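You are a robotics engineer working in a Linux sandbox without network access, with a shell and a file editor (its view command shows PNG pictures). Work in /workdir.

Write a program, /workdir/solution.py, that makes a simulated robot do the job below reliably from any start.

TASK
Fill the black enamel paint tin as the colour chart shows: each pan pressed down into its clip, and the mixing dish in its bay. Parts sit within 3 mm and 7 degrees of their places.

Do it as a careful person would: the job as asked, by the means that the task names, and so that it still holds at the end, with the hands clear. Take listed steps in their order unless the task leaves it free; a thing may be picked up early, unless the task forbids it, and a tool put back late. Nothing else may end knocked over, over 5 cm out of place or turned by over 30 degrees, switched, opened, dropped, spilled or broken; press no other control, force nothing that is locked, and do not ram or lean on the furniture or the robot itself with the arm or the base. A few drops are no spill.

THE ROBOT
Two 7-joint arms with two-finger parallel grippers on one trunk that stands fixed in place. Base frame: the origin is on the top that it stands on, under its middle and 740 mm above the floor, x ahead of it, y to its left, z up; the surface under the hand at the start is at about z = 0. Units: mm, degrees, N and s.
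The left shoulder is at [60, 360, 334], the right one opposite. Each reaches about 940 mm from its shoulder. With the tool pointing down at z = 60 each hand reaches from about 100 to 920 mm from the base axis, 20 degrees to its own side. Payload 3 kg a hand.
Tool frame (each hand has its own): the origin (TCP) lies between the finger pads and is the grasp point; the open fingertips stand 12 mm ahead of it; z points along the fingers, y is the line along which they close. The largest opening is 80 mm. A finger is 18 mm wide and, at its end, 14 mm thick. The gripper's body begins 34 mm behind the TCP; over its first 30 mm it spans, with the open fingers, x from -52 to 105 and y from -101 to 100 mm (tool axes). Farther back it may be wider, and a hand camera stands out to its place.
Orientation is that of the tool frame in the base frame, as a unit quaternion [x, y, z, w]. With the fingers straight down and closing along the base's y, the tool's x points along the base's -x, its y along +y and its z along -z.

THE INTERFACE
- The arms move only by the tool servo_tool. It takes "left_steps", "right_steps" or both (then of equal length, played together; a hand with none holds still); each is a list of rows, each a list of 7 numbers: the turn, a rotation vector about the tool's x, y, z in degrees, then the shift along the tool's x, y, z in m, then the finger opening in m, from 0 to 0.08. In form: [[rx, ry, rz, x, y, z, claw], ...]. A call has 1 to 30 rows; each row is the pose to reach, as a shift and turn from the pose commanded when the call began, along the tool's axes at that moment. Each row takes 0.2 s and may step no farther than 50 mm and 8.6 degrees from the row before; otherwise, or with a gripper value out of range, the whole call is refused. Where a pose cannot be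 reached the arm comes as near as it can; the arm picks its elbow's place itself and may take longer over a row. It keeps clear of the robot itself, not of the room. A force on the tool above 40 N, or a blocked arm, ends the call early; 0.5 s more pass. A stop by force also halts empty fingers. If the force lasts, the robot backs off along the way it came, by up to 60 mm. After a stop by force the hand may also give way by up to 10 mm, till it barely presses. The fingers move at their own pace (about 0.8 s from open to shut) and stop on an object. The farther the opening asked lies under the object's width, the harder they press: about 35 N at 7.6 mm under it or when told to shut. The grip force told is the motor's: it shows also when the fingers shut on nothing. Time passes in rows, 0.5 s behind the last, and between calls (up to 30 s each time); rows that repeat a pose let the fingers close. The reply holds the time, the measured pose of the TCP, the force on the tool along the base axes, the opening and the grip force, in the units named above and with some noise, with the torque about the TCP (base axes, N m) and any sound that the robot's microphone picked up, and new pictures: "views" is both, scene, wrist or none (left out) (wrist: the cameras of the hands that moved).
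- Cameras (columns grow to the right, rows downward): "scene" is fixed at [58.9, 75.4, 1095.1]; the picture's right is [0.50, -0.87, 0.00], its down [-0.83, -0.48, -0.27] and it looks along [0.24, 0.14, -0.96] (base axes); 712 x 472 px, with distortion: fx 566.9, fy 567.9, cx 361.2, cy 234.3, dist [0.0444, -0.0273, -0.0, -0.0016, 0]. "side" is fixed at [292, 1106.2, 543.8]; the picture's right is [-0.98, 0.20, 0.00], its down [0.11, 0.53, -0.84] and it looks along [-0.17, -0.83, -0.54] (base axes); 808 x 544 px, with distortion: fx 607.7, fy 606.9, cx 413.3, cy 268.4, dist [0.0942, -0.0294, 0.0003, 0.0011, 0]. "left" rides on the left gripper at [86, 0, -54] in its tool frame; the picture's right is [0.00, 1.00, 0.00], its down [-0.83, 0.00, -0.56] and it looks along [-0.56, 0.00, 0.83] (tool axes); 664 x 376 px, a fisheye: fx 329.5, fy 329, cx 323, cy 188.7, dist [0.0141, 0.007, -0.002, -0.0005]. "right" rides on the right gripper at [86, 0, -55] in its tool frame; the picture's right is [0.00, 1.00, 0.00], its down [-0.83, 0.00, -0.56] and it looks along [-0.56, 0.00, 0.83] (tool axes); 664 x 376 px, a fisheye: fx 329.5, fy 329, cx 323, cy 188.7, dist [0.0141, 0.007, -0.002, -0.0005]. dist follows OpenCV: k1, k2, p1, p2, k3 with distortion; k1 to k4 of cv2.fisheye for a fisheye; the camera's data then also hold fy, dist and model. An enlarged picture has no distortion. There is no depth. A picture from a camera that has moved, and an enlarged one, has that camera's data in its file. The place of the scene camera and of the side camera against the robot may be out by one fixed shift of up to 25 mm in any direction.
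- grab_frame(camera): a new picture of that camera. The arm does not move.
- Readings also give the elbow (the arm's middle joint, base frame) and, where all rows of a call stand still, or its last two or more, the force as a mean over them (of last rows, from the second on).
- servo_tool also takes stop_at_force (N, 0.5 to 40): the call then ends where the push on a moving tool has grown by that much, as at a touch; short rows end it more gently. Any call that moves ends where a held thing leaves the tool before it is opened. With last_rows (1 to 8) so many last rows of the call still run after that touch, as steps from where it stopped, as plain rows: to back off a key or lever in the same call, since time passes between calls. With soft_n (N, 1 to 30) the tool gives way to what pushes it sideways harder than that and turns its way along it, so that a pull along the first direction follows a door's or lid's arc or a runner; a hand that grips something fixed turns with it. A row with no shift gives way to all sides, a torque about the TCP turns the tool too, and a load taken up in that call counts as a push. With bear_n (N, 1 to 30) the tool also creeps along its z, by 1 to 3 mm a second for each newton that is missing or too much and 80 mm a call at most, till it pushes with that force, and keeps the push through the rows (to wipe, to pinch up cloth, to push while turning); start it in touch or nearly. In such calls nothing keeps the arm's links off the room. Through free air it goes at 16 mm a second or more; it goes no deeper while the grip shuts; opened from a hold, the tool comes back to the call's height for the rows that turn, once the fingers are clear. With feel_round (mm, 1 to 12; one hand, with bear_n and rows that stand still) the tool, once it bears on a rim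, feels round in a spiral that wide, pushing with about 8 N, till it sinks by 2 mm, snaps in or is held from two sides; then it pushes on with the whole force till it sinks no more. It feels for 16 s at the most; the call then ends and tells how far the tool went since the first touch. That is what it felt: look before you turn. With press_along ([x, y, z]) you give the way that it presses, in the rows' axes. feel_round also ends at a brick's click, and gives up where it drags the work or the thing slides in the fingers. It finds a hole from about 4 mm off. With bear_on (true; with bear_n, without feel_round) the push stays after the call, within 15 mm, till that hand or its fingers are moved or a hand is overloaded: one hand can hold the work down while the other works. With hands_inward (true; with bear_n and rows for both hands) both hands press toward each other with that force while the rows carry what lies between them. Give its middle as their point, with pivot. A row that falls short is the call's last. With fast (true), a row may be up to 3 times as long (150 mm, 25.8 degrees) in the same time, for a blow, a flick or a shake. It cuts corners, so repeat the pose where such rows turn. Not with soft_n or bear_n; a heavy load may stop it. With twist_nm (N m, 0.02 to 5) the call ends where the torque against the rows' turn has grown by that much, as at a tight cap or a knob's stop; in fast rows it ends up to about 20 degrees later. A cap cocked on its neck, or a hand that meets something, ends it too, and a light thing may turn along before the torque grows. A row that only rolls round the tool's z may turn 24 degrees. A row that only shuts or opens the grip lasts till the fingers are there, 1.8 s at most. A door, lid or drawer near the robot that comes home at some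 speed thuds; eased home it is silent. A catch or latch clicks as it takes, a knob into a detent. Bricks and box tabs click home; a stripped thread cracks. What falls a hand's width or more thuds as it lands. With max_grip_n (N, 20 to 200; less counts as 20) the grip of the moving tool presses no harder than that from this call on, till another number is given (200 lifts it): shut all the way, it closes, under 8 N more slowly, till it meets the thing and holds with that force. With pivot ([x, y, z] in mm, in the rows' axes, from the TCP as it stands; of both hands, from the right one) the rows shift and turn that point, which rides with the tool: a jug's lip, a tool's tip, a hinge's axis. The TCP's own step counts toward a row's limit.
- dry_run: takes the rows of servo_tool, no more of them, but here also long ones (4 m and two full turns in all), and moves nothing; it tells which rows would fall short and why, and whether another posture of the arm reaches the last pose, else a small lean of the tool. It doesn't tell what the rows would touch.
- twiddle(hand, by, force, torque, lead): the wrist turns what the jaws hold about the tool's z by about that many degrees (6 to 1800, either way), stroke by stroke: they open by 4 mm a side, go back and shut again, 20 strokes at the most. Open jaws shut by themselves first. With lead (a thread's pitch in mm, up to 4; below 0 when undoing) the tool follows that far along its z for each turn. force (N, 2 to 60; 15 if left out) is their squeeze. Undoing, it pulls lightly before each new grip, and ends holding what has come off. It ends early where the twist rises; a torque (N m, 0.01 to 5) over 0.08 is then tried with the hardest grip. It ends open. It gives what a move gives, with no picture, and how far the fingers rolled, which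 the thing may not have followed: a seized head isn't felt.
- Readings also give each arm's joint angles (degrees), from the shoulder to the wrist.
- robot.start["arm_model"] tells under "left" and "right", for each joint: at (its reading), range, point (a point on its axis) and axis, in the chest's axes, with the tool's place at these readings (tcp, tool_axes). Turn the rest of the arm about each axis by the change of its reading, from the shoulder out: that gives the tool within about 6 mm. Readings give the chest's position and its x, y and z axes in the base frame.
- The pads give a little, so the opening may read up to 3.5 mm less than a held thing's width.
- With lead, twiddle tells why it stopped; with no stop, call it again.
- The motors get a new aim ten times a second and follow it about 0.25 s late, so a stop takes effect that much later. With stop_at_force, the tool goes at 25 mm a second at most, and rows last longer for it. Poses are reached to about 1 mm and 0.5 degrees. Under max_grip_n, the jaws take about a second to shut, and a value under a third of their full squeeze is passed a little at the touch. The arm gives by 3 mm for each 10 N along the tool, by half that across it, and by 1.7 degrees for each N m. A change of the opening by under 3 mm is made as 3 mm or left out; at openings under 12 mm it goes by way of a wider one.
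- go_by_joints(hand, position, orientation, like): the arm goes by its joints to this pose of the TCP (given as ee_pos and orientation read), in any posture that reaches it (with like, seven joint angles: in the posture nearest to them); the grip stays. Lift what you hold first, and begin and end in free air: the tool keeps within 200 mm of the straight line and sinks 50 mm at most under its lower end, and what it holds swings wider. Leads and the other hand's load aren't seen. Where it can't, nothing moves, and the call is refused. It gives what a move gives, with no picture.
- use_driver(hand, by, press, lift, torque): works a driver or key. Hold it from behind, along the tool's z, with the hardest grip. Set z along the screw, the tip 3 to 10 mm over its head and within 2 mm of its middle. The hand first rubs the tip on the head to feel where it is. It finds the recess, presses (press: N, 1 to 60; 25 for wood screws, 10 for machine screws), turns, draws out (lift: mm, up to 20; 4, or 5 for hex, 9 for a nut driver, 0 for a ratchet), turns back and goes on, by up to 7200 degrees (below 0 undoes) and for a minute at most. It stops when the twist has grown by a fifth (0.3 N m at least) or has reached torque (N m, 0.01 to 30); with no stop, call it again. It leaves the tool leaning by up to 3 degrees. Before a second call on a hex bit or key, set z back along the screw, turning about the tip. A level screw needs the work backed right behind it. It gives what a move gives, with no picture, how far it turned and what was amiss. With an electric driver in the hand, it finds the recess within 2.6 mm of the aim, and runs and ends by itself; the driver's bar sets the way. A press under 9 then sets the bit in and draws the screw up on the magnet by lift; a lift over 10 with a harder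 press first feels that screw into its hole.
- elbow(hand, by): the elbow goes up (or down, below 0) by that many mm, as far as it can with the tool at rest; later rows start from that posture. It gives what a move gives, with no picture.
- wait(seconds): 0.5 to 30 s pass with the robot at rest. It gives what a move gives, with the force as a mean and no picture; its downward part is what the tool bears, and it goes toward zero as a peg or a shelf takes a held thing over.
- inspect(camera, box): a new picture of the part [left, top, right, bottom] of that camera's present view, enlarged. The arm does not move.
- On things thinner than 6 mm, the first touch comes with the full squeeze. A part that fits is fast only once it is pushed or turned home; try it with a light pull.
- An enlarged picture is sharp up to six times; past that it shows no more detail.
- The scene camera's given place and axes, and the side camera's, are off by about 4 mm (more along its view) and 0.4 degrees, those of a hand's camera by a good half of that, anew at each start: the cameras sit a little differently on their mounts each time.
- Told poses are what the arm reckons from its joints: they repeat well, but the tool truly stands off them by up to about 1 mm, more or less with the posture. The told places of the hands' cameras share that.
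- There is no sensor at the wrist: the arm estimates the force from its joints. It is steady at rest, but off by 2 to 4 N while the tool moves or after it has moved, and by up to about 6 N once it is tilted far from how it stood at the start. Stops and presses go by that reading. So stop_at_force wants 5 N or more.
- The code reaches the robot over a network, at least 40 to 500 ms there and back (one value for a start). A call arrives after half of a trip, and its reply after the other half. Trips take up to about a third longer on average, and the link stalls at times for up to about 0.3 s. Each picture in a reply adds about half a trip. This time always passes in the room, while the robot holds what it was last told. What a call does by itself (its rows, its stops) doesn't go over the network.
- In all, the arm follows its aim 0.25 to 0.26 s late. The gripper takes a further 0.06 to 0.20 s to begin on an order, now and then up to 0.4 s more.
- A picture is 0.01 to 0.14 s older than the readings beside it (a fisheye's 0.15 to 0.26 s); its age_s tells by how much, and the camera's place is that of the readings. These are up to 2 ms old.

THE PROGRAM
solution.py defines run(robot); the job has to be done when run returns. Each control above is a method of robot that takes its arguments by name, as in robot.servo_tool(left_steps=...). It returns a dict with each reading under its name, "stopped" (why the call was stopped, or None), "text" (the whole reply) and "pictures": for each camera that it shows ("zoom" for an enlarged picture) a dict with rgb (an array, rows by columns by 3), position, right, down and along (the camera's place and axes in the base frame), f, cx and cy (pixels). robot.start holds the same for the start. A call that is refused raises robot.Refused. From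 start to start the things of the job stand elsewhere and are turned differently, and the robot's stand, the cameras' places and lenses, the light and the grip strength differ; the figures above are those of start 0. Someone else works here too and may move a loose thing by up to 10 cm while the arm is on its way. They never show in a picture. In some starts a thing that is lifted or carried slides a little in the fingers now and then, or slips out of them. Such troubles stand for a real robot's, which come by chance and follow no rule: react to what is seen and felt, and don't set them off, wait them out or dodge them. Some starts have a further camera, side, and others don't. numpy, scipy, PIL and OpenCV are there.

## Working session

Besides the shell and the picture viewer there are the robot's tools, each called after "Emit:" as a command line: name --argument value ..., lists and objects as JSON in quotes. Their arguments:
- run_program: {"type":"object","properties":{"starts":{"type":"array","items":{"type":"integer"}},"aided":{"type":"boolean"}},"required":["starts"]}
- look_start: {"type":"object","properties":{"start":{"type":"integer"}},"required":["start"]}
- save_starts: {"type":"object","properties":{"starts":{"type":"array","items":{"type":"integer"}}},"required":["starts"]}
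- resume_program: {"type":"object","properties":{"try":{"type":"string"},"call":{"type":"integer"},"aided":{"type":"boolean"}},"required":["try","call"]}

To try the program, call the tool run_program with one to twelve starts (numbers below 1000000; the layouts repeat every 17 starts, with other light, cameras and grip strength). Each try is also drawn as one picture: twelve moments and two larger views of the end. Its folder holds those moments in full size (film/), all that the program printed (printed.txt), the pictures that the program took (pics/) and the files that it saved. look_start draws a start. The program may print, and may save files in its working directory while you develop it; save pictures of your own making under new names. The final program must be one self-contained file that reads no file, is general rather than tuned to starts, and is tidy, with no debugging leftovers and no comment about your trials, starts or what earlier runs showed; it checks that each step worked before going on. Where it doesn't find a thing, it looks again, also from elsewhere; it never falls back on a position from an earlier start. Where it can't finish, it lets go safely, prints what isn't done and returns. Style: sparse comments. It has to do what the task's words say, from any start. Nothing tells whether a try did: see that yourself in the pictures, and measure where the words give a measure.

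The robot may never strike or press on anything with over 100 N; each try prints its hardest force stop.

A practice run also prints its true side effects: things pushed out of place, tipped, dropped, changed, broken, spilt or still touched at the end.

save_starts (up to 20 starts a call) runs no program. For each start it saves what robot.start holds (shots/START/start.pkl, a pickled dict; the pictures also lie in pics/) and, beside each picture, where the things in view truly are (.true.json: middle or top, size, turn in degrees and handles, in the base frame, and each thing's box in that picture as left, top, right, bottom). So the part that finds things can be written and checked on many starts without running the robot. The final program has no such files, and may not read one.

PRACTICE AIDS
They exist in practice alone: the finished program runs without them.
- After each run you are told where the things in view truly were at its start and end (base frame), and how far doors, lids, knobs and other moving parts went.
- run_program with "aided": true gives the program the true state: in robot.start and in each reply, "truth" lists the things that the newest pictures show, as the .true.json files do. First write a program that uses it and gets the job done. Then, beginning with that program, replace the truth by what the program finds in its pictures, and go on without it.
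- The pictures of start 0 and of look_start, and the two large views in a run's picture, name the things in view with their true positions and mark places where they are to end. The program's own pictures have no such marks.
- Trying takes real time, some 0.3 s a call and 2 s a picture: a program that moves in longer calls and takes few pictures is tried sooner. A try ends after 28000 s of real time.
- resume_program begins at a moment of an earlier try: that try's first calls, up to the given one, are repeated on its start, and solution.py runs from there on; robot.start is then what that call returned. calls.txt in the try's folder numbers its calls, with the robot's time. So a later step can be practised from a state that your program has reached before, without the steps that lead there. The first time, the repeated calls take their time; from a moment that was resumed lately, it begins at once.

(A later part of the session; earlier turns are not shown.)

```bash
cd /workdir; for s in 1 2 3 4 5 8 10 11 13 14 15; do echo "=== $s"; grep -n -E "TROUBLE|SLID|refused|no route|no view|^dry|== (stage|slide)|check|TIN|40 N" runs/016_start$s/log.txt | cut -c1-200; done
```

```text
=== 1
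70:TIN [309.1 162.8   0. ] -87.5
150:held [0.2 0.6 1.7] -1.0 0.45 [-0.1  0.2  2.9] 2.4 0.6 SLID
389:dry 3: the arm would meet the robot's body; short by 6.0 mm and 0.0 degrees; no clear posture reaches the last pose from here; it does with the tool turned by [4.0, 12.0, 8.0] degrees about the ba
446:== stage 5 left Grasp(spin=270, lean=-10, shift=0, depth=5.2) 3 [ 258.4 -267.7   -0. ] [280. -70.   0.]
460:TROUBLE something is in the way
506:== stage 10 left Grasp(spin=270, lean=40, shift=0, depth=5.2) 17 [234.2 434.7   6. ] [240. 370.   0.]
551:== stage 12 right Grasp(spin=90, lean=-10, shift=0, depth=5.2) 5 [121.   53.6   0. ] [180. 110.   0.]
605:dry right hand would fall short: row 2, 3 (row 2: the arm would meet the robot's body; short by 16.0 mm and 0.0 degrees; no clear posture reaches the last pose from here)
606:dry right hand would fall short: row 2, 3 (row 2: the arm would meet the robot's body; short by 16.0 mm and 0.0 degrees; no clear posture reaches the last pose from here)
607:dry right hand would fall short: row 2, 3 (row 2: the arm would meet the robot's body; short by 16.0 mm and 0.0 degrees; no clear posture reaches the last pose from here)
608:TROUBLE there is no room for the fingers
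624:dry  the arm would meet the robot's body; short by 4.0 mm and 0.0 degrees; no clear posture reaches the last pose from here; it does with the tool turned by [-17.0, 8.0, 23.0] degrees about the ba
625:dry left hand would fall short: row 3 (row 3: the arm would meet the robot's body; short by 15.0 mm and 0.0 degrees; another posture of the arm reaches the last pose)
626:dry  the arm would meet the robot's body; short by 5.0 mm and 0.0 degrees; no clear posture reaches the last pose from here; it does with the tool turned by [-17.0, 8.0, 23.0] degrees about the ba
627:TROUBLE there is no room for the fingers
640:dry right hand would fall short: row 2, 3 (row 2: the arm would meet the robot's body; short by 16.0 mm and 0.0 degrees; no clear posture reaches the last pose from here)
641:dry right hand would fall short: row 2, 3 (row 2: the arm would meet the robot's body; short by 16.0 mm and 0.0 degrees; no clear posture reaches the last pose from here)
642:dry right hand would fall short: row 2, 3 (row 2: the arm would meet the robot's body; short by 16.0 mm and 0.0 degrees; no clear posture reaches the last pose from here)
643:TROUBLE there is no room for the fingers
649:== stage 8 left Grasp(spin=240, lean=55, shift=0, depth=5.2) 39 [176.3 397.1   6. ] [220. 390.   0.]
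733:check [0.05 0.08 0.06 0.09 0.1  0.12 0.09 0.1  0.04 0.04 0.03 0.02 0.02 0.05 0.01 0.08] True
734:check dish [ 0.8 -0.2  0. ] 32 0.72
=== 2
70:TIN [272.2 158.1   0. ] -88.9
165:TROUBLE the part is not where it was
403:== stage 0 left Grasp(spin=90, lean=10, shift=0, depth=5.2) 8 [402.2 547.5  -0. ] [400. 410.   0.]
450:== stage 4 right Grasp(spin=90, lean=0, shift=0, depth=5.2) 5 [ 83.6 102.6   0. ] [140. 150.   0.]
500:== stage 9 right Grasp(spin=270, lean=40, shift=0, depth=5.2) 15 [78.4 35.1  0. ] [140. 150.   0.]
548:== stage 10 right Grasp(spin=270, lean=-20, shift=-4, depth=5.2) 8 [112.2 236.1   0. ] [140. 210.   0.]
555:dry 2: the arm would meet the robot's body; short by 4.0 mm and 0.0 degrees; no clear posture reaches the last pose from here; it does with the tool turned by [2.0, 14.0, 5.0] degrees about the ba
556:dry 2: the arm would meet the robot's body; short by 7.0 mm and 0.0 degrees; no clear posture reaches the last pose from here; it does with the tool turned by [2.0, 14.0, 5.0] degrees about the ba
557:dry : the arm would meet the robot's body; short by 14.0 mm and 0.0 degrees; no clear posture reaches the last pose from here; it does with the tool turned by [2.0, 14.0, 5.0] degrees about the ba
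558:TROUBLE there is no room for the fingers
566:== stage 10 right Grasp(spin=270, lean=-20, shift=-4, depth=5.2) 23 [112.2 236.6   0. ] [140. 210.   0.]
572:dry 2: the arm would meet the robot's body; short by 4.0 mm and 0.0 degrees; no clear posture reaches the last pose from here; it does with the tool turned by [2.0, 14.0, 5.0] degrees about the ba
573:dry 2: the arm would meet the robot's body; short by 7.0 mm and 0.0 degrees; no clear posture reaches the last pose from here; it does with the tool turned by [2.0, 14.0, 5.0] degrees about the ba
574:dry : the arm would meet the robot's body; short by 13.0 mm and 0.0 degrees; no clear posture reaches the last pose from here; it does with the tool turned by [2.0, 14.0, 5.0] degrees about the ba
575:TROUBLE there is no room for the fingers
584:== slide 10 right Grasp(spin=300, lean=-20, shift=0, depth=0) 16 [112.7 236.    0. ] [15.  0.  0.]
590:dry 1: the arm would meet the robot's body; short by 3.0 mm and 0.0 degrees; no clear posture reaches the last pose from here; it does with the tool turned by [6.0, 13.0, 4.0] degrees about the ba
591:dry 1: the arm would meet the robot's body; short by 5.0 mm and 0.0 degrees; no clear posture reaches the last pose from here; it does with the tool turned by [6.0, 13.0, 4.0] degrees about the ba
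592:dry : the arm would meet the robot's body; short by 16.0 mm and 0.0 degrees; no clear posture reaches the last pose from here; it does with the tool turned by [6.0, 13.0, 4.0] degrees about the ba
593:TROUBLE there is no room for the fingers
600:== slide 10 right Grasp(spin=330, lean=-20, shift=0, depth=0) 19 [112.6 236.1   0. ] [15.  0.  0.]
602:refused right [ 28.  49.  50. 120. -42.  24. -40.] from [ 66.  12.   1. 107.  25.  60.  36.] 2
604:refused right [ 28.  49.  50. 120. -42.  24. -40.] from [ 47.  31.  25. 113.  -9.  42.  -2.] 1
606:refused right [ 28.  49.  50. 120. -42.  24. -40.] from [ 38.  40.  38. 117. -25.  33. -21.] 0
607:refused right [ 17.  65.  63. 117. -66.  37. -27.] from [ 38.  40.  38. 117. -25.  33. -21.] 2
609:refused right [ 17.  65.  63. 117. -66.  37. -27.] from [ 28.  52.  49. 117. -44.  35. -25.] 1
611:refused right [ 17.  65.  63. 117. -66.  37. -27.] from [ 24.  57.  55. 117. -53.  35. -27.] 0
616:dry 2: the arm would meet the robot's body; short by 5.0 mm and 0.0 degrees; no clear posture reaches the last pose from here; it does with the tool turned by [5.0, 14.0, 0.0] degrees about the ba
617:dry 2: the arm would meet the robot's body; short by 3.0 mm and 0.0 degrees; no clear posture reaches the last pose from here; it does with the tool turned by [5.0, 14.0, 0.0] degrees about the ba
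618:dry 2: the arm would meet the robot's body; short by 7.0 mm and 0.0 degrees; no clear posture reaches the last pose from here; it does with the tool turned by [5.0, 14.0, 0.0] degrees about the ba
619:TROUBLE there is no room for the fingers
625:== slide 10 right Grasp(spin=135, lean=40, shift=0, depth=0) 27 [112.7 236.3   0. ] [15.  0.  0.]
631:dry : the arm would meet the robot's body; short by 14.0 mm and 0.0 degrees; no clear posture reaches the last pose from here; it does with the tool turned by [3.0, 13.0, 7.0] degrees about the ba
632:dry : the arm would meet the robot's body; short by 14.0 mm and 0.0 degrees; no clear posture reaches the last pose from here; it does with the tool turned by [3.0, 13.0, 7.0] degrees about the ba
633:dry : the arm would meet the robot's body; short by 15.0 mm and 0.0 degrees; no clear posture reaches the last pose from here; it does with the tool turned by [12.0, 9.0, 0.0] degrees about the ba
634:TROUBLE there is no room for the fingers
646:dry  the arm would meet the robot's body; short by 10.0 mm and 0.0 degrees; no clear posture reaches the last pose from here; it does with the tool turned by [8.0, 10.0, -8.0] degrees about the ba
647:dry  the arm would meet the robot's body; short by 10.0 mm and 0.0 degrees; no clear posture reaches the last pose from here; it does with the tool turned by [8.0, 10.0, -8.0] degrees about the ba
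648:dry  the arm would meet the robot's body; short by 12.0 mm and 0.0 degrees; no clear posture reaches the last pose from here; it does with the tool turned by [8.0, 10.0, -8.0] degrees about the ba
649:TROUBLE there is no room for the fingers
664:dry  the arm would meet the robot's body; short by 12.0 mm and 0.0 degrees; no clear posture reaches the last pose from here; it does with the tool turned by [8.0, 10.0, -8.0] degrees about the ba
665:dry  the arm would meet the robot's body; short by 11.0 mm and 0.0 degrees; no clear posture reaches the last pose from here; it does with the tool turned by [8.0, 10.0, -8.0] degrees about the ba
666:dry  the arm would meet the robot's body; short by 14.0 mm and 0.0 degrees; no clear posture reaches the last pose from here; it does with the tool turned by [8.0, 10.0, -8.0] degrees about the ba
667:TROUBLE there is no room for the fingers
674:== slide 10 right Grasp(spin=270, lean=-20, shift=0, depth=0) 26 [111.7 237.9   0. ] [15.  0.  0.]
680:refused right [ 86.  31.  -1. 129.  -1.  -0.   2.] from [ 73.  24.  -2. 131.  -0.  13.  -7.] 2
682:refused right [ 86.  31.  -1. 129.  -1.  -0.   2.] from [ 80.  27.  -2. 130.  -2.   7.  -1.] 1
684:refused right [ 86.  31.  -1. 129.  -1.  -0.   2.] from [ 83.  29.  -2. 130.  -2.   3.   1.] 0
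686:refused right [ 49.  37.  29. 122. -70.  13.  54.] from [ 67.  34.  12. 128. -39.   8.  32.] 2
688:refused right [ 49.  37.  29. 122. -70.  13.  54.] from [ 58.  35.  21. 125. -55.  10.  44.] 1
690:refused right [ 49.  37.  29. 122. -70.  13.  54.] from [ 55.  36.  24. 124. -61.  12.  48.] 0
691:TROUBLE there is no way to get there
699:== stage 10 left Grasp(spin=90, lean=50, shift=0, depth=5.2) 26 [112.4 235.8   0. ] [140. 210.   0.]
727:dry : the arm would meet the robot's body; short by 10.0 mm and 0.0 degrees; no clear posture reaches the last pose from here; it does with the tool turned by [0.0, 15.0, 0.0] degrees about the ba
728:dry 3: the arm would meet the robot's body; short by 7.0 mm and 0.0 degrees; no clear posture reaches the last pose from here; it does with the tool turned by [0.0, 15.0, 0.0] degrees about the ba
729:dry : the arm would meet the robot's body; short by 13.0 mm and 0.0 degrees; no clear posture reaches the last pose from here; it does with the tool turned by [0.0, 15.0, 0.0] degrees about the ba
730:TROUBLE there is no room for the fingers
740:dry  the arm would meet the robot's body; short by 13.0 mm and 0.0 degrees; no clear posture reaches the last pose from here; it does with the tool turned by [14.0, 0.0, -5.0] degrees about the ba
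741:dry  the arm would meet the robot's body; short by 16.0 mm and 0.0 degrees; no clear posture reaches the last pose from here; it does with the tool turned by [14.0, 0.0, -5.0] degrees about the ba
742:dry  the arm would meet the robot's body; short by 10.0 mm and 0.0 degrees; no clear posture reaches the last pose from here; it does with the tool turned by [14.0, 0.0, -5.0] degrees about the ba
743:TROUBLE there is no room for the fingers
750:== stage 10 right Grasp(spin=90, lean=-20, shift=0, depth=5.2) 5 [139.1 209.1   0. ] [140. 130.   0.]
799:== stage 1 left Grasp(spin=-15, lean=55, shift=0, depth=5.2) 47 [ 75.9 467.    0. ] [260. 390.   0.]
883:check [0.03 0.05 0.05 0.06 0.08 0.09 0.07 0.08 0.02 0.03 0.03 0.04 0.04 0.05 0.02 0.04] True
884:check dish [ 0.9 -0.4  0. ] 32 0.75
=== 3
70:TIN [313.3  66.    0. ] -167.6
87:held [ 0.6 -0.   1.1] -1.8 0.36 [-0.8  0.7  3.6] 2.0 0.59 SLID
294:held [-0.3  0.1  2. ] -2.2 0.55 [-1.5 -0.2  3.1] 0.6 0.76 SLID
431:== stage 2 left Grasp(spin=90, lean=-10, shift=4, depth=5.2) 6 [ 313.9 -330.2    0. ] [ 300. -230.    0.]
478:== stage 9 left Grasp(spin=90, lean=0, shift=0, depth=5.2) 2 [ 293.3 -162.2    6. ] [ 300. -190.    0.]
524:== stage 8 left Grasp(spin=285, lean=50, shift=0, depth=5.2) 33 [165.2 443.   -0. ] [300. 290.   0.]
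578:== stage 15 right Grasp(spin=-15, lean=55, shift=0, depth=5.2) 34 [  86.7 -239.3    0. ] [140. -90.   0.]
662:check [0.08 0.06 0.05 0.04 0.06 0.06 0.05 0.07 0.05 0.03 0.04 0.03 0.01 0.02 0.02 0.04] True
663:check dish [0.7 0.2 0. ] 32 0.7
=== 4
70:TIN [360.9  17.    0. ] 6.6
106:TROUBLE the part is not where it was
279:held [ 0.8 -0.2  0.5] -1.9 0.36 [-1.6  0.6  4. ] 2.6 0.59 SLID
395:held [1.  0.5 0.7] -0.9 0.37 [2.6 0.5 0.5] 2.4 0.59 SLID
454:held [-0.9 -0.4 -0.3] 1.2 0.25 [-6.6 -0.7  3. ] -18.9 0.57 SLID
478:held [-0.7  1.   0.5] 2.7 0.38 [-0.6  1.1  0.2] 7.2 0.58 SLID
578:dry  the arm would meet the robot's body; short by 11.0 mm and 0.0 degrees; no clear posture reaches the last pose from here; it does with the tool turned by [-7.0, 11.0, 8.0] degrees about the ba
579:dry : the arm would meet the robot's body; short by 8.0 mm and 0.0 degrees; no clear posture reaches the last pose from here; it does with the tool turned by [-7.0, 11.0, 8.0] degrees about the ba
580:dry  the arm would meet the robot's body; short by 14.0 mm and 0.0 degrees; no clear posture reaches the last pose from here; it does with the tool turned by [-7.0, 11.0, 8.0] degrees about the ba
581:TROUBLE there is no room for the fingers
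586:== stage 4 left Grasp(spin=90, lean=-20, shift=0, depth=5.2) 5 [ 369.1 -391.3    0. ] [ 300. -170.    0.]
619:held [ 0.8 -0.1 -0.8] -1.2 0.57 [-2.5  0.6  1.7] -1.0 0.68 SLID
632:== stage 15 left Grasp(spin=90, lean=-10, shift=0, depth=5.2) 5 [ 232.3 -260.4    6. ] [ 300. -170.    0.]
666:held [ 1.1 -1.  -1.3] 2.0 0.36 [ 1.6 -1.  -1.4] -7.3 0.48 SLID
677:held [-0.1 -0.6  0.4] 0.1 0.31 [-2.8  0.6  4.8] 7.0 0.5 SLID
718:check [0.05 0.05 0.05 0.03 0.04 0.04 0.04 0.03 0.03 0.04 0.04 0.04 0.03 0.02 0.01 0.05] True
719:check dish [-0.2  0.6  0. ] 32 0.7
=== 5
70:TIN [307.6 156.9   0. ] -85.1
134:dry  the arm would meet the robot's body; short by 17.0 mm and 0.0 degrees; no clear posture reaches the last pose from here; it does with the tool turned by [-15.0, 0.0, 0.0] degrees about the ba
135:dry : the arm would meet the robot's body; short by 9.0 mm and 0.0 degrees; no clear posture reaches the last pose from here; it does with the tool turned by [-15.0, 0.0, 0.0] degrees about the ba
136:dry : the arm would meet the robot's body; short by 7.0 mm and 0.0 degrees; no clear posture reaches the last pose from here; it does with the tool turned by [-15.0, 0.0, 0.0] degrees about the ba
137:TROUBLE there is no room for the fingers
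333:dry  the arm would meet the robot's body; short by 11.0 mm and 0.0 degrees; no clear posture reaches the last pose from here; it does with the tool turned by [-7.0, 13.0, 4.0] degrees about the ba
334:dry  the arm would meet the robot's body; short by 15.0 mm and 0.0 degrees; no clear posture reaches the last pose from here; it does with the tool turned by [-7.0, 13.0, 4.0] degrees about the ba
335:dry  the arm would meet the robot's body; short by 6.0 mm and 0.0 degrees; no clear posture reaches the last pose from here; it does with the tool turned by [14.0, -3.0, -5.0] degrees about the ba
336:TROUBLE there is no room for the fingers
410:TROUBLE the part is not where it was
470:    545.1 l [333.2 137.4  34.8] w 15.6 q -3 22 41 149 -50 39 -182 F [-0.3, 0.6, -0.1] stopped in row 9 (left hand): the force on the tool passed its limit at 40 N (the readings are from after the 
< truncated lines 131-173 >
... reaches the last pose from here; it does with the tool turned by [-6.0, 12.0, 7.0] degrees about the ba
708:TROUBLE there is no room for the fingers
715:== slide 13 right Grasp(spin=120, lean=40, shift=0, depth=0) 29 [183.7 313.8   0. ] [12.99038106 -7.5         0.        ]
723:dry the arm would meet the robot's body; short by 10.0 mm and 0.0 degrees; no clear posture reaches the last pose from here; it does with the tool turned by [-3.0, 11.0, 10.0] degrees about the ba
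724:dry  the arm would meet the robot's body; short by 8.0 mm and 0.0 degrees; no clear posture reaches the last pose from here; it does with the tool turned by [-3.0, 11.0, 10.0] degrees about the ba
725:dry the arm would meet the robot's body; short by 11.0 mm and 0.0 degrees; no clear posture reaches the last pose from here; it does with the tool turned by [-3.0, 11.0, 10.0] degrees about the ba
726:TROUBLE there is no room for the fingers
742:dry  the arm would meet the robot's body; short by 11.0 mm and 0.0 degrees; no clear posture reaches the last pose from here; it does with the tool turned by [-6.0, 12.0, 7.0] degrees about the ba
743:dry : the arm would meet the robot's body; short by 9.0 mm and 0.0 degrees; no clear posture reaches the last pose from here; it does with the tool turned by [-6.0, 12.0, 7.0] degrees about the ba
744:dry  the arm would meet the robot's body; short by 12.0 mm and 0.0 degrees; no clear posture reaches the last pose from here; it does with the tool turned by [-6.0, 12.0, 7.0] degrees about the ba
745:TROUBLE there is no room for the fingers
752:== stage 13 right Grasp(spin=195, lean=50, shift=0, depth=5.2) 32 [184.8 313.    0. ] [160. 230.   0.]
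835:check [0.03 0.01 0.01 0.03 0.02 0.02 0.04 0.04 0.07 0.01 0.06 0.02 0.02 0.03 0.02 0.05] True
836:check dish [0.8 0.3 0. ] 32 0.63
=== 8
70:TIN [270.1 161.4   0. ] -90.3
148:held [1.4 0.  0.9] -1.2 0.5 [-0.3  0.5  2.8] 0.5 0.66 SLID
295:refused right [ 53.  19.   9. 142. -56. -14.   7.] from [  64.   11.   -5.  144. -130.  -27.   61.] 2
438:== slide 3 left Grasp(spin=345, lean=40, shift=0, depth=0) 18 [179.6 507.9   0. ] [-12.99038106   7.5          0.        ]
480:== stage 8 left Grasp(spin=90, lean=0, shift=0, depth=5.2) 4 [380.3 552.3   0. ] [380. 550.   0.]
528:== stage 10 right Grasp(spin=90, lean=-20, shift=-4, depth=5.2) 19 [ 74.5 213.6   0. ] [140. 210.   0.]
538:dry  the arm would meet the robot's body; short by 9.0 mm and 0.0 degrees; no clear posture reaches the last pose from here; it does with the tool turned by [11.0, -8.0, -5.0] degrees about the ba
539:dry the arm would meet the robot's body; short by 15.0 mm and 0.0 degrees; no clear posture reaches the last pose from here; it does with the tool turned by [11.0, -8.0, -5.0] degrees about the ba
544:TROUBLE the fingers did not close on the part
553:== stage 10 right Grasp(spin=270, lean=40, shift=0, depth=5.2) 23 [ 75.7 212.8   0. ] [140. 210.   0.]
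601:== stage 15 left Grasp(spin=90, lean=0, shift=0, depth=5.2) 2 [ 340.5 -226.5    0. ] [300. -70.   0.]
675:check [0.01 0.01 0.02 0.04 0.05 0.04 0.03 0.04 0.04 0.01 0.04 0.03 0.02 0.02 0.03 0.03] True
676:check dish [-0.3 -0.1  0. ] 32 0.72
=== 10
70:TIN [294.8 261.2   0. ] -93.8
173:refused right [  59.   24.  -13.  134.  -83.    7. -116.] from [  54.   16.  -20.  156. -128.  -19. -159.] 2
237:refused left [  12.   18.  -30.  153. -130.  -24. -159.] from [  -9.   11.  -11.  152.  -86.   -5. -127.] 2
243:held [0.5 1.  0.3] -2.5 0.38 [ 7.  -0.9 -2.4] 6.5 0.61 SLID
247:TROUBLE something lies in the place
477:== stage 0 left Grasp(spin=270, lean=0, shift=0, depth=5.2) 2 [447.3 467.6   0. ] [420. 450.   0.]
521:== stage 3 left Grasp(spin=270, lean=30, shift=0, depth=5.2) 10 [183.5 603.5  -0. ] [280. 490.   0.]
565:== stage 14 left Grasp(spin=270, lean=0, shift=0, depth=5.2) 2 [ 255.8 -126.8    0. ] [280.  30.   0.]
570:TROUBLE the part is not where it was
576:== stage 14 left Grasp(spin=270, lean=0, shift=0, depth=5.2) 1 [ 251.  -179.6    0. ] [280.  30.   0.]
627:== stage 15 right Grasp(spin=255, lean=20, shift=0, depth=5.2) 16 [ 86.9 194.    0. ] [160. 210.   0.]
740:check [0.01 0.03 0.04 0.06 0.08 0.09 0.07 0.07 0.03 0.03 0.03 0.03 0.03 0.04 0.04 0.02] True
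741:check dish [ 0.4 -0.1  0. ] 32 0.75
=== 11
70:TIN [292.6  60.1   0. ] -92.2
452:== stage 12 left Grasp(spin=270, lean=0, shift=0, depth=5.2) 3 [ 449.8 -108.4    0. ] [ 440. -130.    0.]
496:== stage 0 left Grasp(spin=270, lean=55, shift=0, depth=5.2) 43 [137.8 433.4   0. ] [260. 310.   0.]
503:dry  the arm would meet the robot's body; short by 6.0 mm and 0.0 degrees; no clear posture reaches the last pose from here; it does with the tool turned by [-11.0, -4.0, 9.0] degrees about the ba
504:dry  the arm would meet the robot's body; short by 5.0 mm and 0.0 degrees; no clear posture reaches the last pose from here; it does with the tool turned by [-11.0, -4.0, 9.0] degrees about the ba
505:dry  the arm would meet the robot's body; short by 7.0 mm and 0.0 degrees; no clear posture reaches the last pose from here; it does with the tool turned by [-11.0, -4.0, 9.0] degrees about the ba
506:TROUBLE there is no room for the fingers
512:== stage 0 left Grasp(spin=195, lean=55, shift=4, depth=5.2) 55 [137.8 432.    0. ] [260. 310.   0.]
519:dry the arm would meet the robot's body; short by 13.0 mm and 0.0 degrees; no clear posture reaches the last pose from here; it does with the tool turned by [-9.0, -1.0, 12.0] degrees about the ba
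520:dry the arm would meet the robot's body; short by 12.0 mm and 0.0 degrees; no clear posture reaches the last pose from here; it does with the tool turned by [-9.0, -1.0, 12.0] degrees about the ba
521:dry  the arm would meet the robot's body; short by 14.0 mm and 0.0 degrees; no clear posture reaches the last pose from here; it does with the tool turned by [-7.0, 10.0, 9.0] degrees about the ba
522:TROUBLE there is no room for the fingers
529:== stage 0 left Grasp(spin=270, lean=55, shift=0, depth=5.2) 57 [137.9 433.8   0. ] [260. 310.   0.]
535:dry  the arm would meet the robot's body; short by 6.0 mm and 0.0 degrees; no clear posture reaches the last pose from here; it does with the tool turned by [-11.0, -4.0, 9.0] degrees about the ba
536:dry  the arm would meet the robot's body; short by 6.0 mm and 0.0 degrees; no clear posture reaches the last pose from here; it does with the tool turned by [-11.0, -4.0, 9.0] degrees about the ba
537:dry  the arm would meet the robot's body; short by 8.0 mm and 0.0 degrees; no clear posture reaches the last pose from here; it does with the tool turned by [-11.0, -4.0, 9.0] degrees about the ba
538:TROUBLE there is no room for the fingers
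544:== stage 0 left Grasp(spin=195, lean=55, shift=4, depth=5.2) 70 [137.9 432.2   0. ] [260. 310.   0.]
551:dry the arm would meet the robot's body; short by 13.0 mm and 0.0 degrees; no clear posture reaches the last pose from here; it does with the tool turned by [-9.0, -1.0, 12.0] degrees about the ba
552:dry the arm would meet the robot's body; short by 12.0 mm and 0.0 degrees; no clear posture reaches the last pose from here; it does with the tool turned by [-9.0, -1.0, 12.0] degrees about the ba
553:dry  the arm would meet the robot's body; short by 14.0 mm and 0.0 degrees; no clear posture reaches the last pose from here; it does with the tool turned by [-7.0, 10.0, 9.0] degrees about the ba
554:TROUBLE there is no room for the fingers
561:== stage 0 left Grasp(spin=270, lean=55, shift=0, depth=5.2) 74 [138.1 432.    0. ] [260. 310.   0.]
567:dry  the arm would meet the robot's body; short by 8.0 mm and 0.0 degrees; no clear posture reaches the last pose from here; it does with the tool turned by [-11.0, -4.0, 9.0] degrees about the ba
568:dry  the arm would meet the robot's body; short by 6.0 mm and 0.0 degrees; no clear posture reaches the last pose from here; it does with the tool turned by [-11.0, -4.0, 9.0] degrees about the ba
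569:dry  the arm would meet the robot's body; short by 9.0 mm and 0.0 degrees; no clear posture reaches the last pose from here; it does with the tool turned by [-11.0, -4.0, 9.0] degrees about the ba
570:TROUBLE there is no room for the fingers
576:== stage 0 left Grasp(spin=195, lean=55, shift=4, depth=5.2) 85 [137.7 431.9   0. ] [260. 310.   0.]
583:dry the arm would meet the robot's body; short by 14.0 mm and 0.0 degrees; no clear posture reaches the last pose from here; it does with the tool turned by [-9.0, -1.0, 12.0] degrees about the ba
584:dry the arm would meet the robot's body; short by 13.0 mm and 0.0 degrees; no clear posture reaches the last pose from here; it does with the tool turned by [-9.0, -1.0, 12.0] degrees about the ba
585:dry  the arm would meet the robot's body; short by 15.0 mm and 0.0 degrees; no clear posture reaches the last pose from here; it does with the tool turned by [-2.0, 15.0, 0.0] degrees about the ba
586:TROUBLE there is no room for the fingers
593:TIN [293.7 104.7   0. ] -91.5
594:== stage 0 left Grasp(spin=270, lean=55, shift=0, depth=5.2) 90 [137.7 432.3   0. ] [260. 330.   0.]
600:dry  the arm would meet the robot's body; short by 8.0 mm and 0.0 degrees; no clear posture reaches the last pose from here; it does with the tool turned by [-11.0, -4.0, 9.0] degrees about the ba
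601:dry  the arm would meet the robot's body; short by 6.0 mm and 0.0 degrees; no clear posture reaches the last pose from here; it does with the tool turned by [-11.0, -4.0, 9.0] degrees about the ba
602:dry  the arm would meet the robot's body; short by 9.0 mm and 0.0 degrees; no clear posture reaches the last pose from here; it does with the tool turned by [-11.0, -4.0, 9.0] degrees about the ba
603:TROUBLE there is no room for the fingers
609:== stage 0 left Grasp(spin=195, lean=55, shift=4, depth=5.2) 100 [137.9 432.    0. ] [260. 330.   0.]
616:dry the arm would meet the robot's body; short by 12.0 mm and 0.0 degrees; no clear posture reaches the last pose from here; it does with the tool turned by [-9.0, -1.0, 12.0] degrees about the ba
617:dry the arm would meet the robot's body; short by 12.0 mm and 0.0 degrees; no clear posture reaches the last pose from here; it does with the tool turned by [-9.0, -1.0, 12.0] degrees about the ba
618:dry the arm would meet the robot's body; short by 14.0 mm and 0.0 degrees; no clear posture reaches the last pose from here; it does with the tool turned by [-9.0, -1.0, 12.0] degrees about the ba
619:TROUBLE there is no room for the fingers
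626:== stage 0 left Grasp(spin=270, lean=55, shift=4, depth=5.2) 105 [138.2 431.8   0. ] [260. 330.   0.]
636:TROUBLE the fingers did not close on the part
644:== stage 0 left Grasp(spin=195, lean=55, shift=4, depth=5.2) 115 [138.1 432.1   0. ] [260. 330.   0.]
651:dry the arm would meet the robot's body; short by 14.0 mm and 0.0 degrees; no clear posture reaches the last pose from here; it does with the tool turned by [-9.0, -1.0, 12.0] degrees about the ba
652:dry the arm would meet the robot's body; short by 12.0 mm and 0.0 degrees; no clear posture reaches the last pose from here; it does with the tool turned by [-9.0, -1.0, 12.0] degrees about the ba
653:dry  the arm would meet the robot's body; short by 15.0 mm and 0.0 degrees; no clear posture reaches the last pose from here; it does with the tool turned by [-2.0, 15.0, 0.0] degrees about the ba
654:TROUBLE there is no room for the fingers
661:== stage 0 left Grasp(spin=270, lean=55, shift=4, depth=5.2) 120 [138.4 431.6   0. ] [260. 330.   0.]
671:TROUBLE the fingers did not close on the part
686:TROUBLE the part is not where it was
691:TIN [293.9  60.8   0. ] -91.9
736:== stage 0 left Grasp(spin=195, lean=55, shift=4, depth=5.2) 129 [137.2 434.2   0. ] [260. 310.   0.]
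744:dry the arm would meet the robot's body; short by 12.0 mm and 0.0 degrees; no clear posture reaches the last pose from here; it does with the tool turned by [-9.0, -1.0, 12.0] degrees about the ba
745:dry the arm would meet the robot's body; short by 12.0 mm and 0.0 degrees; no clear posture reaches the last pose from here; it does with the tool turned by [-9.0, -1.0, 12.0] degrees about the ba
746:dry  the arm would meet the robot's body; short by 13.0 mm and 0.0 degrees; no clear posture reaches the last pose from here; it does with the tool turned by [-7.0, 10.0, 9.0] degrees about the ba
747:TROUBLE there is no room for the fingers
=== 13
70:TIN [278.3 146.2   0. ] -89.3
380:refused right [ 78.  17. -19. 147. -57.  -4. -25.] from [  88.   18.  -39.  155. -111.  -14.  -18.] 2
487:    634.7 l [305.6 123.3  34.7] w 16.0 q 57 17 -7 148 -25 40 -16 F [-0.1, 2.6, 2.2] stopped in row 10 (left hand): the force on the tool passed its limit at 40 N (the readings are from after the s
522:== stage 10 left Grasp(spin=90, lean=20, shift=0, depth=5.2) 9 [331.6 548.8  -0. ] [400. 410.   0.]
615:check [0.01 0.01 0.02 0.03 0.04 0.05 0.03 0.05 0.03 0.01 0.04 0.01 0.01 0.02 0.02 0.02] True
616:check dish [0.9 1.2 0. ] 32 0.71
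=== 14
70:TIN [291.3 358.3   0. ] -77.4
338:refused left [-27.  15.  31. 158. 125. -21. -20.] from [-20.   3.   7. 164.  49.   1. -30.] 2
487:refused left [ -44.   14.   39.  158.  107.  -13. -148.] from [-48.  10.  14. 160.  64.   2. -90.] 2
541:== stage 0 right Grasp(spin=120, lean=50, shift=4, depth=5.2) 38 [163.8 287.    0. ] [200. 250.   0.]
551:refused right [ 15.  64.  52. 106. -15. -16. -34.] from [  31.   59.   34.  114.  -68.  -19. -182.] 2
566:== stage 0 right Grasp(spin=90, lean=-10, shift=0, depth=5.2) 5 [195.8 256.7   0. ] [280. 130.   0.]
646:check [0.03 0.01 0.01 0.02 0.03 0.04 0.03 0.05 0.02 0.01 0.03 0.02 0.02 0.01 0.   0.03] True
647:check dish [1.  0.3 0. ] 32 0.7
=== 15
70:TIN [359.7 199.2   0. ] 163.8
479:    613.3 l [426.2 207.8  35.1] w 15.8 q 20 24 1 134 2 50 3 F [1.0, 1.4, -1.2] stopped in row 9 (left hand): the force on the tool passed its limit at 40 N (the readings are from after the stop); 
516:== stage 0 right Grasp(spin=90, lean=-20, shift=-4, depth=5.2) 22 [122.3 248.8   0. ] [160. 230.   0.]
524:dry  the arm would meet the robot's body; short by 10.0 mm and 0.0 degrees; no clear posture reaches the last pose from here; it does with the tool turned by [11.0, 10.0, 0.0] degrees about the ba
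525:dry  the arm would meet the robot's body; short by 10.0 mm and 0.0 degrees; no clear posture reaches the last pose from here; it does with the tool turned by [11.0, 10.0, 0.0] degrees about the ba
526:dry 1: the arm would meet the robot's body; short by 9.0 mm and 0.0 degrees; no clear posture reaches the last pose from here; it does with the tool turned by [2.0, 14.0, 4.0] degrees about the ba
527:TROUBLE there is no room for the fingers
533:== stage 0 right Grasp(spin=270, lean=50, shift=4, depth=5.2) 25 [122.8 249.    0. ] [160. 230.   0.]
572:held [-0.5  0.6  2.2] 1.5 0.18 [1.1 0.6 3.4] 0.7 0.69 SLID
614:check [0.06 0.06 0.07 0.08 0.08 0.09 0.08 0.1  0.05 0.06 0.05 0.05 0.05 0.05 0.01 0.03] True
615:check dish [ 0.7 -0.3  0. ] 32 0.75
```

```bash
cd /workdir && ls runs | tr '\n' ' '; ls dev; cat dev/t_near.py | head -50; ls runs/012* runs/013* runs/015* | head -40
```

```text
002_start0 003_start0 004_start0 005_start0 006_start0 007_start0 007_start14 007_start5 008_start0 008_start14 009_start0 009_start1 009_start11 009_start14 009_start16 009_start2 009_start3 009_start6 009_start7 009_start9 010_start0 011_start14 011_start6 011_start7 011_start9 012_start0 013_start0 014_start0 014_start14 014_start6 014_start9 016_start1 016_start10 016_start11 016_start12 016_start13 016_start14 016_start15 016_start2 016_start3 016_start4 016_start5 016_start8 base.py
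build.sh
cam.py
dry_main.py
ed.py
fake.py
feas.py
hooks.py
ins.py
kin.py
ks.py
kv.py
mont.py
ov.py
refu.py
sect.py
survey_main.py
t_clutter.py
t_map.py
t_near.py
t_plan.py
t_ref.py
t_ref2.py
t_study.py
import sys,time; sys.path.insert(0,'dev')
from kv import *
from fake import Fake
np.set_printoptions(suppress=True,linewidth=200)
S=loadsrc('80'); S.log=lambda *a:None
B=S.Bench(Fake(S,0)); P=S.Planner(B); h=B.hands['left']; B.room.joints['right']=S.PARK
for xy in [(76,468),(139,433),(171,357),(177,396),(122,250),(36,231),(164,286),(113,237),(74,212)]:
    p=S.Part(S.Pose(np.array([*xy,0.]),np.eye(3)),np.ones(3)); b=np.degrees(np.arctan2(xy[1]-360,xy[0]-60))
    line=f'{xy} r{np.hypot(xy[0]-60,xy[1]-360):.0f}:'
    for lean in (0,20,40,50,55,58):
        r=P.ways(h,p,S.grasps(range(0,360,5),(lean,),(0,)),p.pose,36)
        ok=sorted({int(S.wrap(x.choice.spin-b-180)) for x in r})
        line+=f' L{lean}'+(f'[{ok[0]}..{ok[-1]}]n{len(ok)}c{r[0].cost:.0f}' if r else '-')
    print(line)
runs/012_start0:
calls.txt
dry.pkl
film
film.png
log.txt
pics
printed.txt
solution.py

runs/013_start0:
calls.txt
film
film.png
log.txt
pics
printed.txt
solution.pyls: cannot access 'runs/015*': No such file or directory
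```

```bash
cd /workdir && grep -n -E "TROUBLE|SLID|no route|no view|== |check|TIN|40 N" runs/016_start12/log.txt | cut -c1-150 | head -90; wc -l runs/016_start12/log.txt
```

```text
70:TIN [273.7 262.5   0. ] -82.8
71:== direct 7 left Grasp(spin=0, lean=10, shift=0, depth=5.2) 19 [389.5 555.9   0. ]
105:== direct 4 right Grasp(spin=0, lean=0, shift=0, depth=5.2) 7 [478.9  69.8   0. ]
139:== direct 5 right Grasp(spin=180, lean=0, shift=0, depth=5.2) 19 [ 343.1 -174.    -0. ]
169:== direct 15 right Grasp(spin=0, lean=0, shift=0, depth=5.2) 2 [295.5  -3.3   6. ]
196:== direct 2 right Grasp(spin=0, lean=-20, shift=0, depth=5.2) 19 [ 74.8 -66.8   0. ]
229:== direct 6 right Grasp(spin=180, lean=-10, shift=0, depth=5.2) 21 [ 193.9 -165.4   -0. ]
274:== direct 12 right Grasp(spin=180, lean=30, shift=0, depth=5.2) 20 [522.1  86.2   0. ]
280:TROUBLE there is no room for the fingers
285:== direct 14 right Grasp(spin=180, lean=-20, shift=0, depth=5.2) 23 [ 271.8 -200.2   -0. ]
302:held [ 0.7 -0.2  0.9] -0.6 0.31 [-1.8  0.4  3.3] 0.5 0.6 SLID
326:held [-0.8  0.9  0.6] 0.8 0.11 [ 0.3 -0.7 -3.4] 4.3 0.53 SLID
341:== direct 3 left Grasp(spin=0, lean=40, shift=0, depth=5.2) 21 [ 80.2 637.5   0. ]
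372:== direct 13 left Grasp(spin=180, lean=40, shift=0, depth=5.2) 19 [373.7 628.1   0. ]
402:== direct 1 left Grasp(spin=180, lean=50, shift=0, depth=5.2) 32 [226.  457.4   6. ]
429:== direct 10 left Grasp(spin=180, lean=50, shift=0, depth=5.2) 27 [321.4 464.6   6. ]
457:== direct 11 left Grasp(spin=0, lean=10, shift=-3, depth=5.2) 29 [295.1 691.4  -0. ]
493:== slide 8 left Grasp(spin=90, lean=-20, shift=0, depth=0) 12 [238.6 555.9   6. ] [ 7.5        12.99038106  0.        ]
505:== slide 8 left Grasp(spin=90, lean=-20, shift=0, depth=0) 8 [245.9 568.1   6. ] [ 7.5        12.99038106  0.        ]
515:== slide 8 left Grasp(spin=90, lean=-20, shift=0, depth=0) 6 [253.2 581.7   6. ] [12.99038106  7.5         0.        ]
525:== slide 8 left Grasp(spin=90, lean=-20, shift=0, depth=0) 5 [266.4 589.    6. ] [15.  0.  0.]
535:== slide 8 left Grasp(spin=90, lean=-20, shift=0, depth=0) 4 [280.8 588.8   6. ] [15.  0.  0.]
545:== slide 8 left Grasp(spin=90, lean=-20, shift=0, depth=0) 4 [296.4 589.1   6. ] [  7.5        -12.99038106   0.        ]
555:== slide 8 left Grasp(spin=90, lean=-20, shift=0, depth=0) 4 [304.  576.2   6. ] [ 0. 15.  0.]
565:== slide 8 left Grasp(spin=90, lean=-20, shift=0, depth=0) 3 [304.5 591.6   6. ] [ -0. -15.   0.]
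575:== slide 8 left Grasp(spin=90, lean=-20, shift=0, depth=0) 4 [304.8 576.2   6. ] [ 0. 15.  0.]
585:== slide 8 left Grasp(spin=90, lean=-20, shift=0, depth=0) 3 [304.8 591.    6. ] [ -0. -15.   0.]
595:== slide 8 left Grasp(spin=90, lean=-20, shift=0, depth=0) 4 [305.6 575.2   6. ] [ 0. 15.  0.]
605:== slide 8 left Grasp(spin=90, lean=-20, shift=0, depth=0) 3 [305.6 590.7   6. ] [ -0. -15.   0.]
615:== slide 8 left Grasp(spin=90, lean=-20, shift=0, depth=0) 4 [306.  575.4   6. ] [ 0. 15.  0.]
625:== slide 8 left Grasp(spin=90, lean=-20, shift=0, depth=0) 3 [306.  590.6   6. ] [-12.99038106  -7.5          0.        ]
635:== slide 8 left Grasp(spin=90, lean=-20, shift=0, depth=0) 4 [293.5 583.    6. ] [12.99038106  7.5         0.        ]
645:== slide 8 left Grasp(spin=90, lean=-20, shift=0, depth=0) 3 [305.9 590.4   6. ] [-12.99038106  -7.5          0.        ]
655:== slide 8 left Grasp(spin=90, lean=-20, shift=0, depth=0) 4 [293.3 583.5   6. ] [12.99038106  7.5         0.        ]
665:== slide 8 left Grasp(spin=90, lean=-20, shift=0, depth=0) 3 [305.6 591.1   6. ] [ -0. -15.   0.]
675:== slide 8 left Grasp(spin=90, lean=-20, shift=0, depth=0) 4 [305.2 576.5   6. ] [ 0. 15.  0.]
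685:== slide 8 left Grasp(spin=90, lean=-20, shift=0, depth=0) 3 [304.7 592.    6. ] [ -0. -15.   0.]
695:== slide 8 left Grasp(spin=90, lean=-20, shift=0, depth=0) 4 [305.2 577.4   6. ] [-7.5        12.99038106  0.        ]
705:== slide 8 left Grasp(spin=90, lean=-20, shift=0, depth=0) 4 [297.3 591.1   6. ] [  7.5        -12.99038106   0.        ]
715:== slide 8 left Grasp(spin=90, lean=-20, shift=0, depth=0) 4 [304.6 577.3   6. ] [-7.5        12.99038106  0.        ]
725:== slide 8 left Grasp(spin=90, lean=-20, shift=0, depth=0) 4 [297.3 590.    6. ] [  7.5        -12.99038106   0.        ]
735:== slide 8 left Grasp(spin=90, lean=-20, shift=0, depth=0) 4 [305.2 576.3   6. ] [ 0. 15.  0.]
745:== slide 8 left Grasp(spin=90, lean=-20, shift=0, depth=0) 3 [304.9 591.1   6. ] [ -0. -15.   0.]
755:== slide 8 left Grasp(spin=90, lean=-20, shift=0, depth=0) 4 [305.5 576.3   6. ] [ 0. 15.  0.]
765:== slide 8 left Grasp(spin=90, lean=-20, shift=0, depth=0) 3 [305.8 591.6   6. ] [-12.99038106  -7.5          0.        ]
775:== slide 8 left Grasp(spin=90, lean=-20, shift=0, depth=0) 4 [293.2 584.2   6. ] [12.99038106  7.5         0.        ]
785:== slide 8 left Grasp(spin=90, lean=-20, shift=0, depth=0) 3 [306.7 591.7   6. ] [-12.99038106  -7.5          0.        ]
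795:== slide 8 left Grasp(spin=90, lean=-20, shift=0, depth=0) 4 [294.3 584.6   6. ] [12.99038106 -7.5         0.        ]
805:== slide 8 left Grasp(spin=90, lean=-20, shift=0, depth=0) 4 [307.2 577.4   6. ] [-7.5        12.99038106  0.        ]
815:== slide 8 left Grasp(spin=90, lean=-20, shift=0, depth=0) 4 [298.7 590.1   6. ] [  7.5        -12.99038106   0.        ]
825:== slide 8 left Grasp(spin=90, lean=-20, shift=0, depth=0) 4 [306.6 576.2   6. ] [ 0. 15.  0.]
835:== slide 8 left Grasp(spin=90, lean=-20, shift=0, depth=0) 3 [306.6 592.3   6. ] [-12.99038106  -7.5          0.        ]
845:== slide 8 left Grasp(spin=90, lean=-20, shift=0, depth=0) 4 [294.1 584.2   6. ] [12.99038106  7.5         0.        ]
855:== slide 8 left Grasp(spin=90, lean=-20, shift=0, depth=0) 3 [307.5 591.6   6. ] [-12.99038106  -7.5          0.        ]
865:== slide 8 left Grasp(spin=90, lean=-20, shift=0, depth=0) 4 [294.1 583.9   6. ] [12.99038106  7.5         0.        ]
875:== slide 8 left Grasp(spin=90, lean=-20, shift=0, depth=0) 3 [307.7 591.8   6. ] [-12.99038106  -7.5          0.        ]
885:== slide 8 left Grasp(spin=90, lean=-20, shift=0, depth=0) 4 [293.9 583.4   6. ] [12.99038106  7.5         0.        ]
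895:== slide 8 left Grasp(spin=90, lean=-20, shift=0, depth=0) 3 [307.  591.7   6. ] [-12.99038106  -7.5          0.        ]
905:== slide 8 left Grasp(spin=90, lean=-20, shift=0, depth=0) 4 [293.7 583.5   6. ] [12.99038106  7.5         0.        ]
915:== slide 8 left Grasp(spin=90, lean=-20, shift=0, depth=0) 3 [306.8 590.9   6. ] [-12.99038106  -7.5          0.        ]
925:== slide 8 left Grasp(spin=90, lean=-20, shift=0, depth=0) 4 [293.3 583.9   6. ] [12.99038106  7.5         0.        ]
935:== slide 8 left Grasp(spin=90, lean=-20, shift=0, depth=0) 3 [307.  591.4   6. ] [-12.99038106  -7.5          0.        ]
945:== slide 8 left Grasp(spin=90, lean=-20, shift=0, depth=0) 4 [293.7 583.8   6. ] [12.99038106  7.5         0.        ]
955:== slide 8 left Grasp(spin=90, lean=-20, shift=0, depth=0) 3 [306.4 591.9   6. ] [-12.99038106  -7.5          0.        ]
965:== slide 8 left Grasp(spin=90, lean=-20, shift=0, depth=0) 4 [293.5 584.6   6. ] [12.99038106 -7.5         0.        ]
975:== slide 8 left Grasp(spin=90, lean=-20, shift=0, depth=0) 4 [306.5 577.1   6. ] [-7.5        12.99038106  0.        ]
985:== slide 8 left Grasp(spin=90, lean=-20, shift=0, depth=0) 4 [298.3 590.2   6. ] [  7.5        -12.99038106   0.        ]
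995:== slide 8 left Grasp(spin=90, lean=-20, shift=0, depth=0) 4 [306.4 576.5   6. ] [ 0. 15.  0.]
1005:== slide 8 left Grasp(spin=90, lean=-20, shift=0, depth=0) 3 [306.3 592.2   6. ] [-12.99038106  -7.5          0.        ]
1015:== slide 8 left Grasp(spin=90, lean=-20, shift=0, depth=0) 4 [293.4 584.8   6. ] [12.99038106 -7.5         0.        ]
1025:== slide 8 left Grasp(spin=90, lean=-20, shift=0, depth=0) 4 [306.5 577.6   6. ] [-7.5        12.99038106  0.        ]
1035:== slide 8 left Grasp(spin=90, lean=-20, shift=0, depth=0) 4 [298.2 590.6   6. ] [  7.5        -12.99038106   0.        ]
1045:== slide 8 left Grasp(spin=90, lean=-20, shift=0, depth=0) 4 [305.7 577.    6. ] [ 0. 15.  0.]
1055:== slide 8 left Grasp(spin=90, lean=-20, shift=0, depth=0) 3 [305.9 592.5   6. ] [-12.99038106  -7.5          0.        ]
1065:== slide 8 left Grasp(spin=90, lean=-20, shift=0, depth=0) 4 [293.3 585.2   6. ] [12.99038106 -7.5         0.        ]
1075:== slide 8 left Grasp(spin=90, lean=-20, shift=0, depth=0) 4 [306.6 577.6   6. ] [-7.5        12.99038106  0.        ]
1085:== slide 8 left Grasp(spin=90, lean=-20, shift=0, depth=0) 4 [299.1 590.7   6. ] [  7.5        -12.99038106   0.        ]
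1095:== slide 8 left Grasp(spin=90, lean=-20, shift=0, depth=0) 4 [306.8 577.5   6. ] [-7.5        12.99038106  0.        ]
1105:== slide 8 left Grasp(spin=90, lean=-20, shift=0, depth=0) 4 [298.7 590.5   6. ] [  7.5        -12.99038106   0.        ]
1115:== slide 8 left Grasp(spin=90, lean=-20, shift=0, depth=0) 4 [306.6 577.1   6. ] [ 0. 15.  0.]
1125:== slide 8 left Grasp(spin=90, lean=-20, shift=0, depth=0) 3 [306.1 592.6   6. ] [-12.99038106  -7.5          0.        ]
1135:== slide 8 left Grasp(spin=90, lean=-20, shift=0, depth=0) 4 [293.8 585.3   6. ] [12.99038106 -7.5         0.        ]
1145:== slide 8 left Grasp(spin=90, lean=-20, shift=0, depth=0) 4 [306.9 577.9   6. ] [-7.5        12.99038106  0.        ]
1155:== slide 8 left Grasp(spin=90, lean=-20, shift=0, depth=0) 4 [299.4 591.6   6. ] [  7.5        -12.99038106   0.        ]
1165:== slide 8 left Grasp(spin=90, lean=-20, shift=0, depth=0) 4 [307.  578.1   6. ] [-7.5        12.99038106  0.        ]
1175:== slide 8 left Grasp(spin=90, lean=-20, shift=0, depth=0) 4 [299.  591.3   6. ] [  7.5        -12.99038106   0.        ]
1185:== slide 8 left Grasp(spin=90, lean=-20, shift=0, depth=0) 4 [307.2 578.    6. ] [-7.5        12.99038106  0.        ]
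1195:== slide 8 left Grasp(spin=90, lean=-20, shift=0, depth=0) 4 [299.4 591.    6. ] [  7.5        -12.99038106   0.        ]
1205:== slide 8 left Grasp(spin=90, lean=-20, shift=0, depth=0) 4 [307.5 577.6   6. ] [-7.5        12.99038106  0.        ]
1215:== slide 8 left Grasp(spin=90, lean=-20, shift=0, depth=0) 4 [299.4 591.2   6. ] [  7.5        -12.99038106   0.        ]
1855 runs/016_start12/log.txt
```

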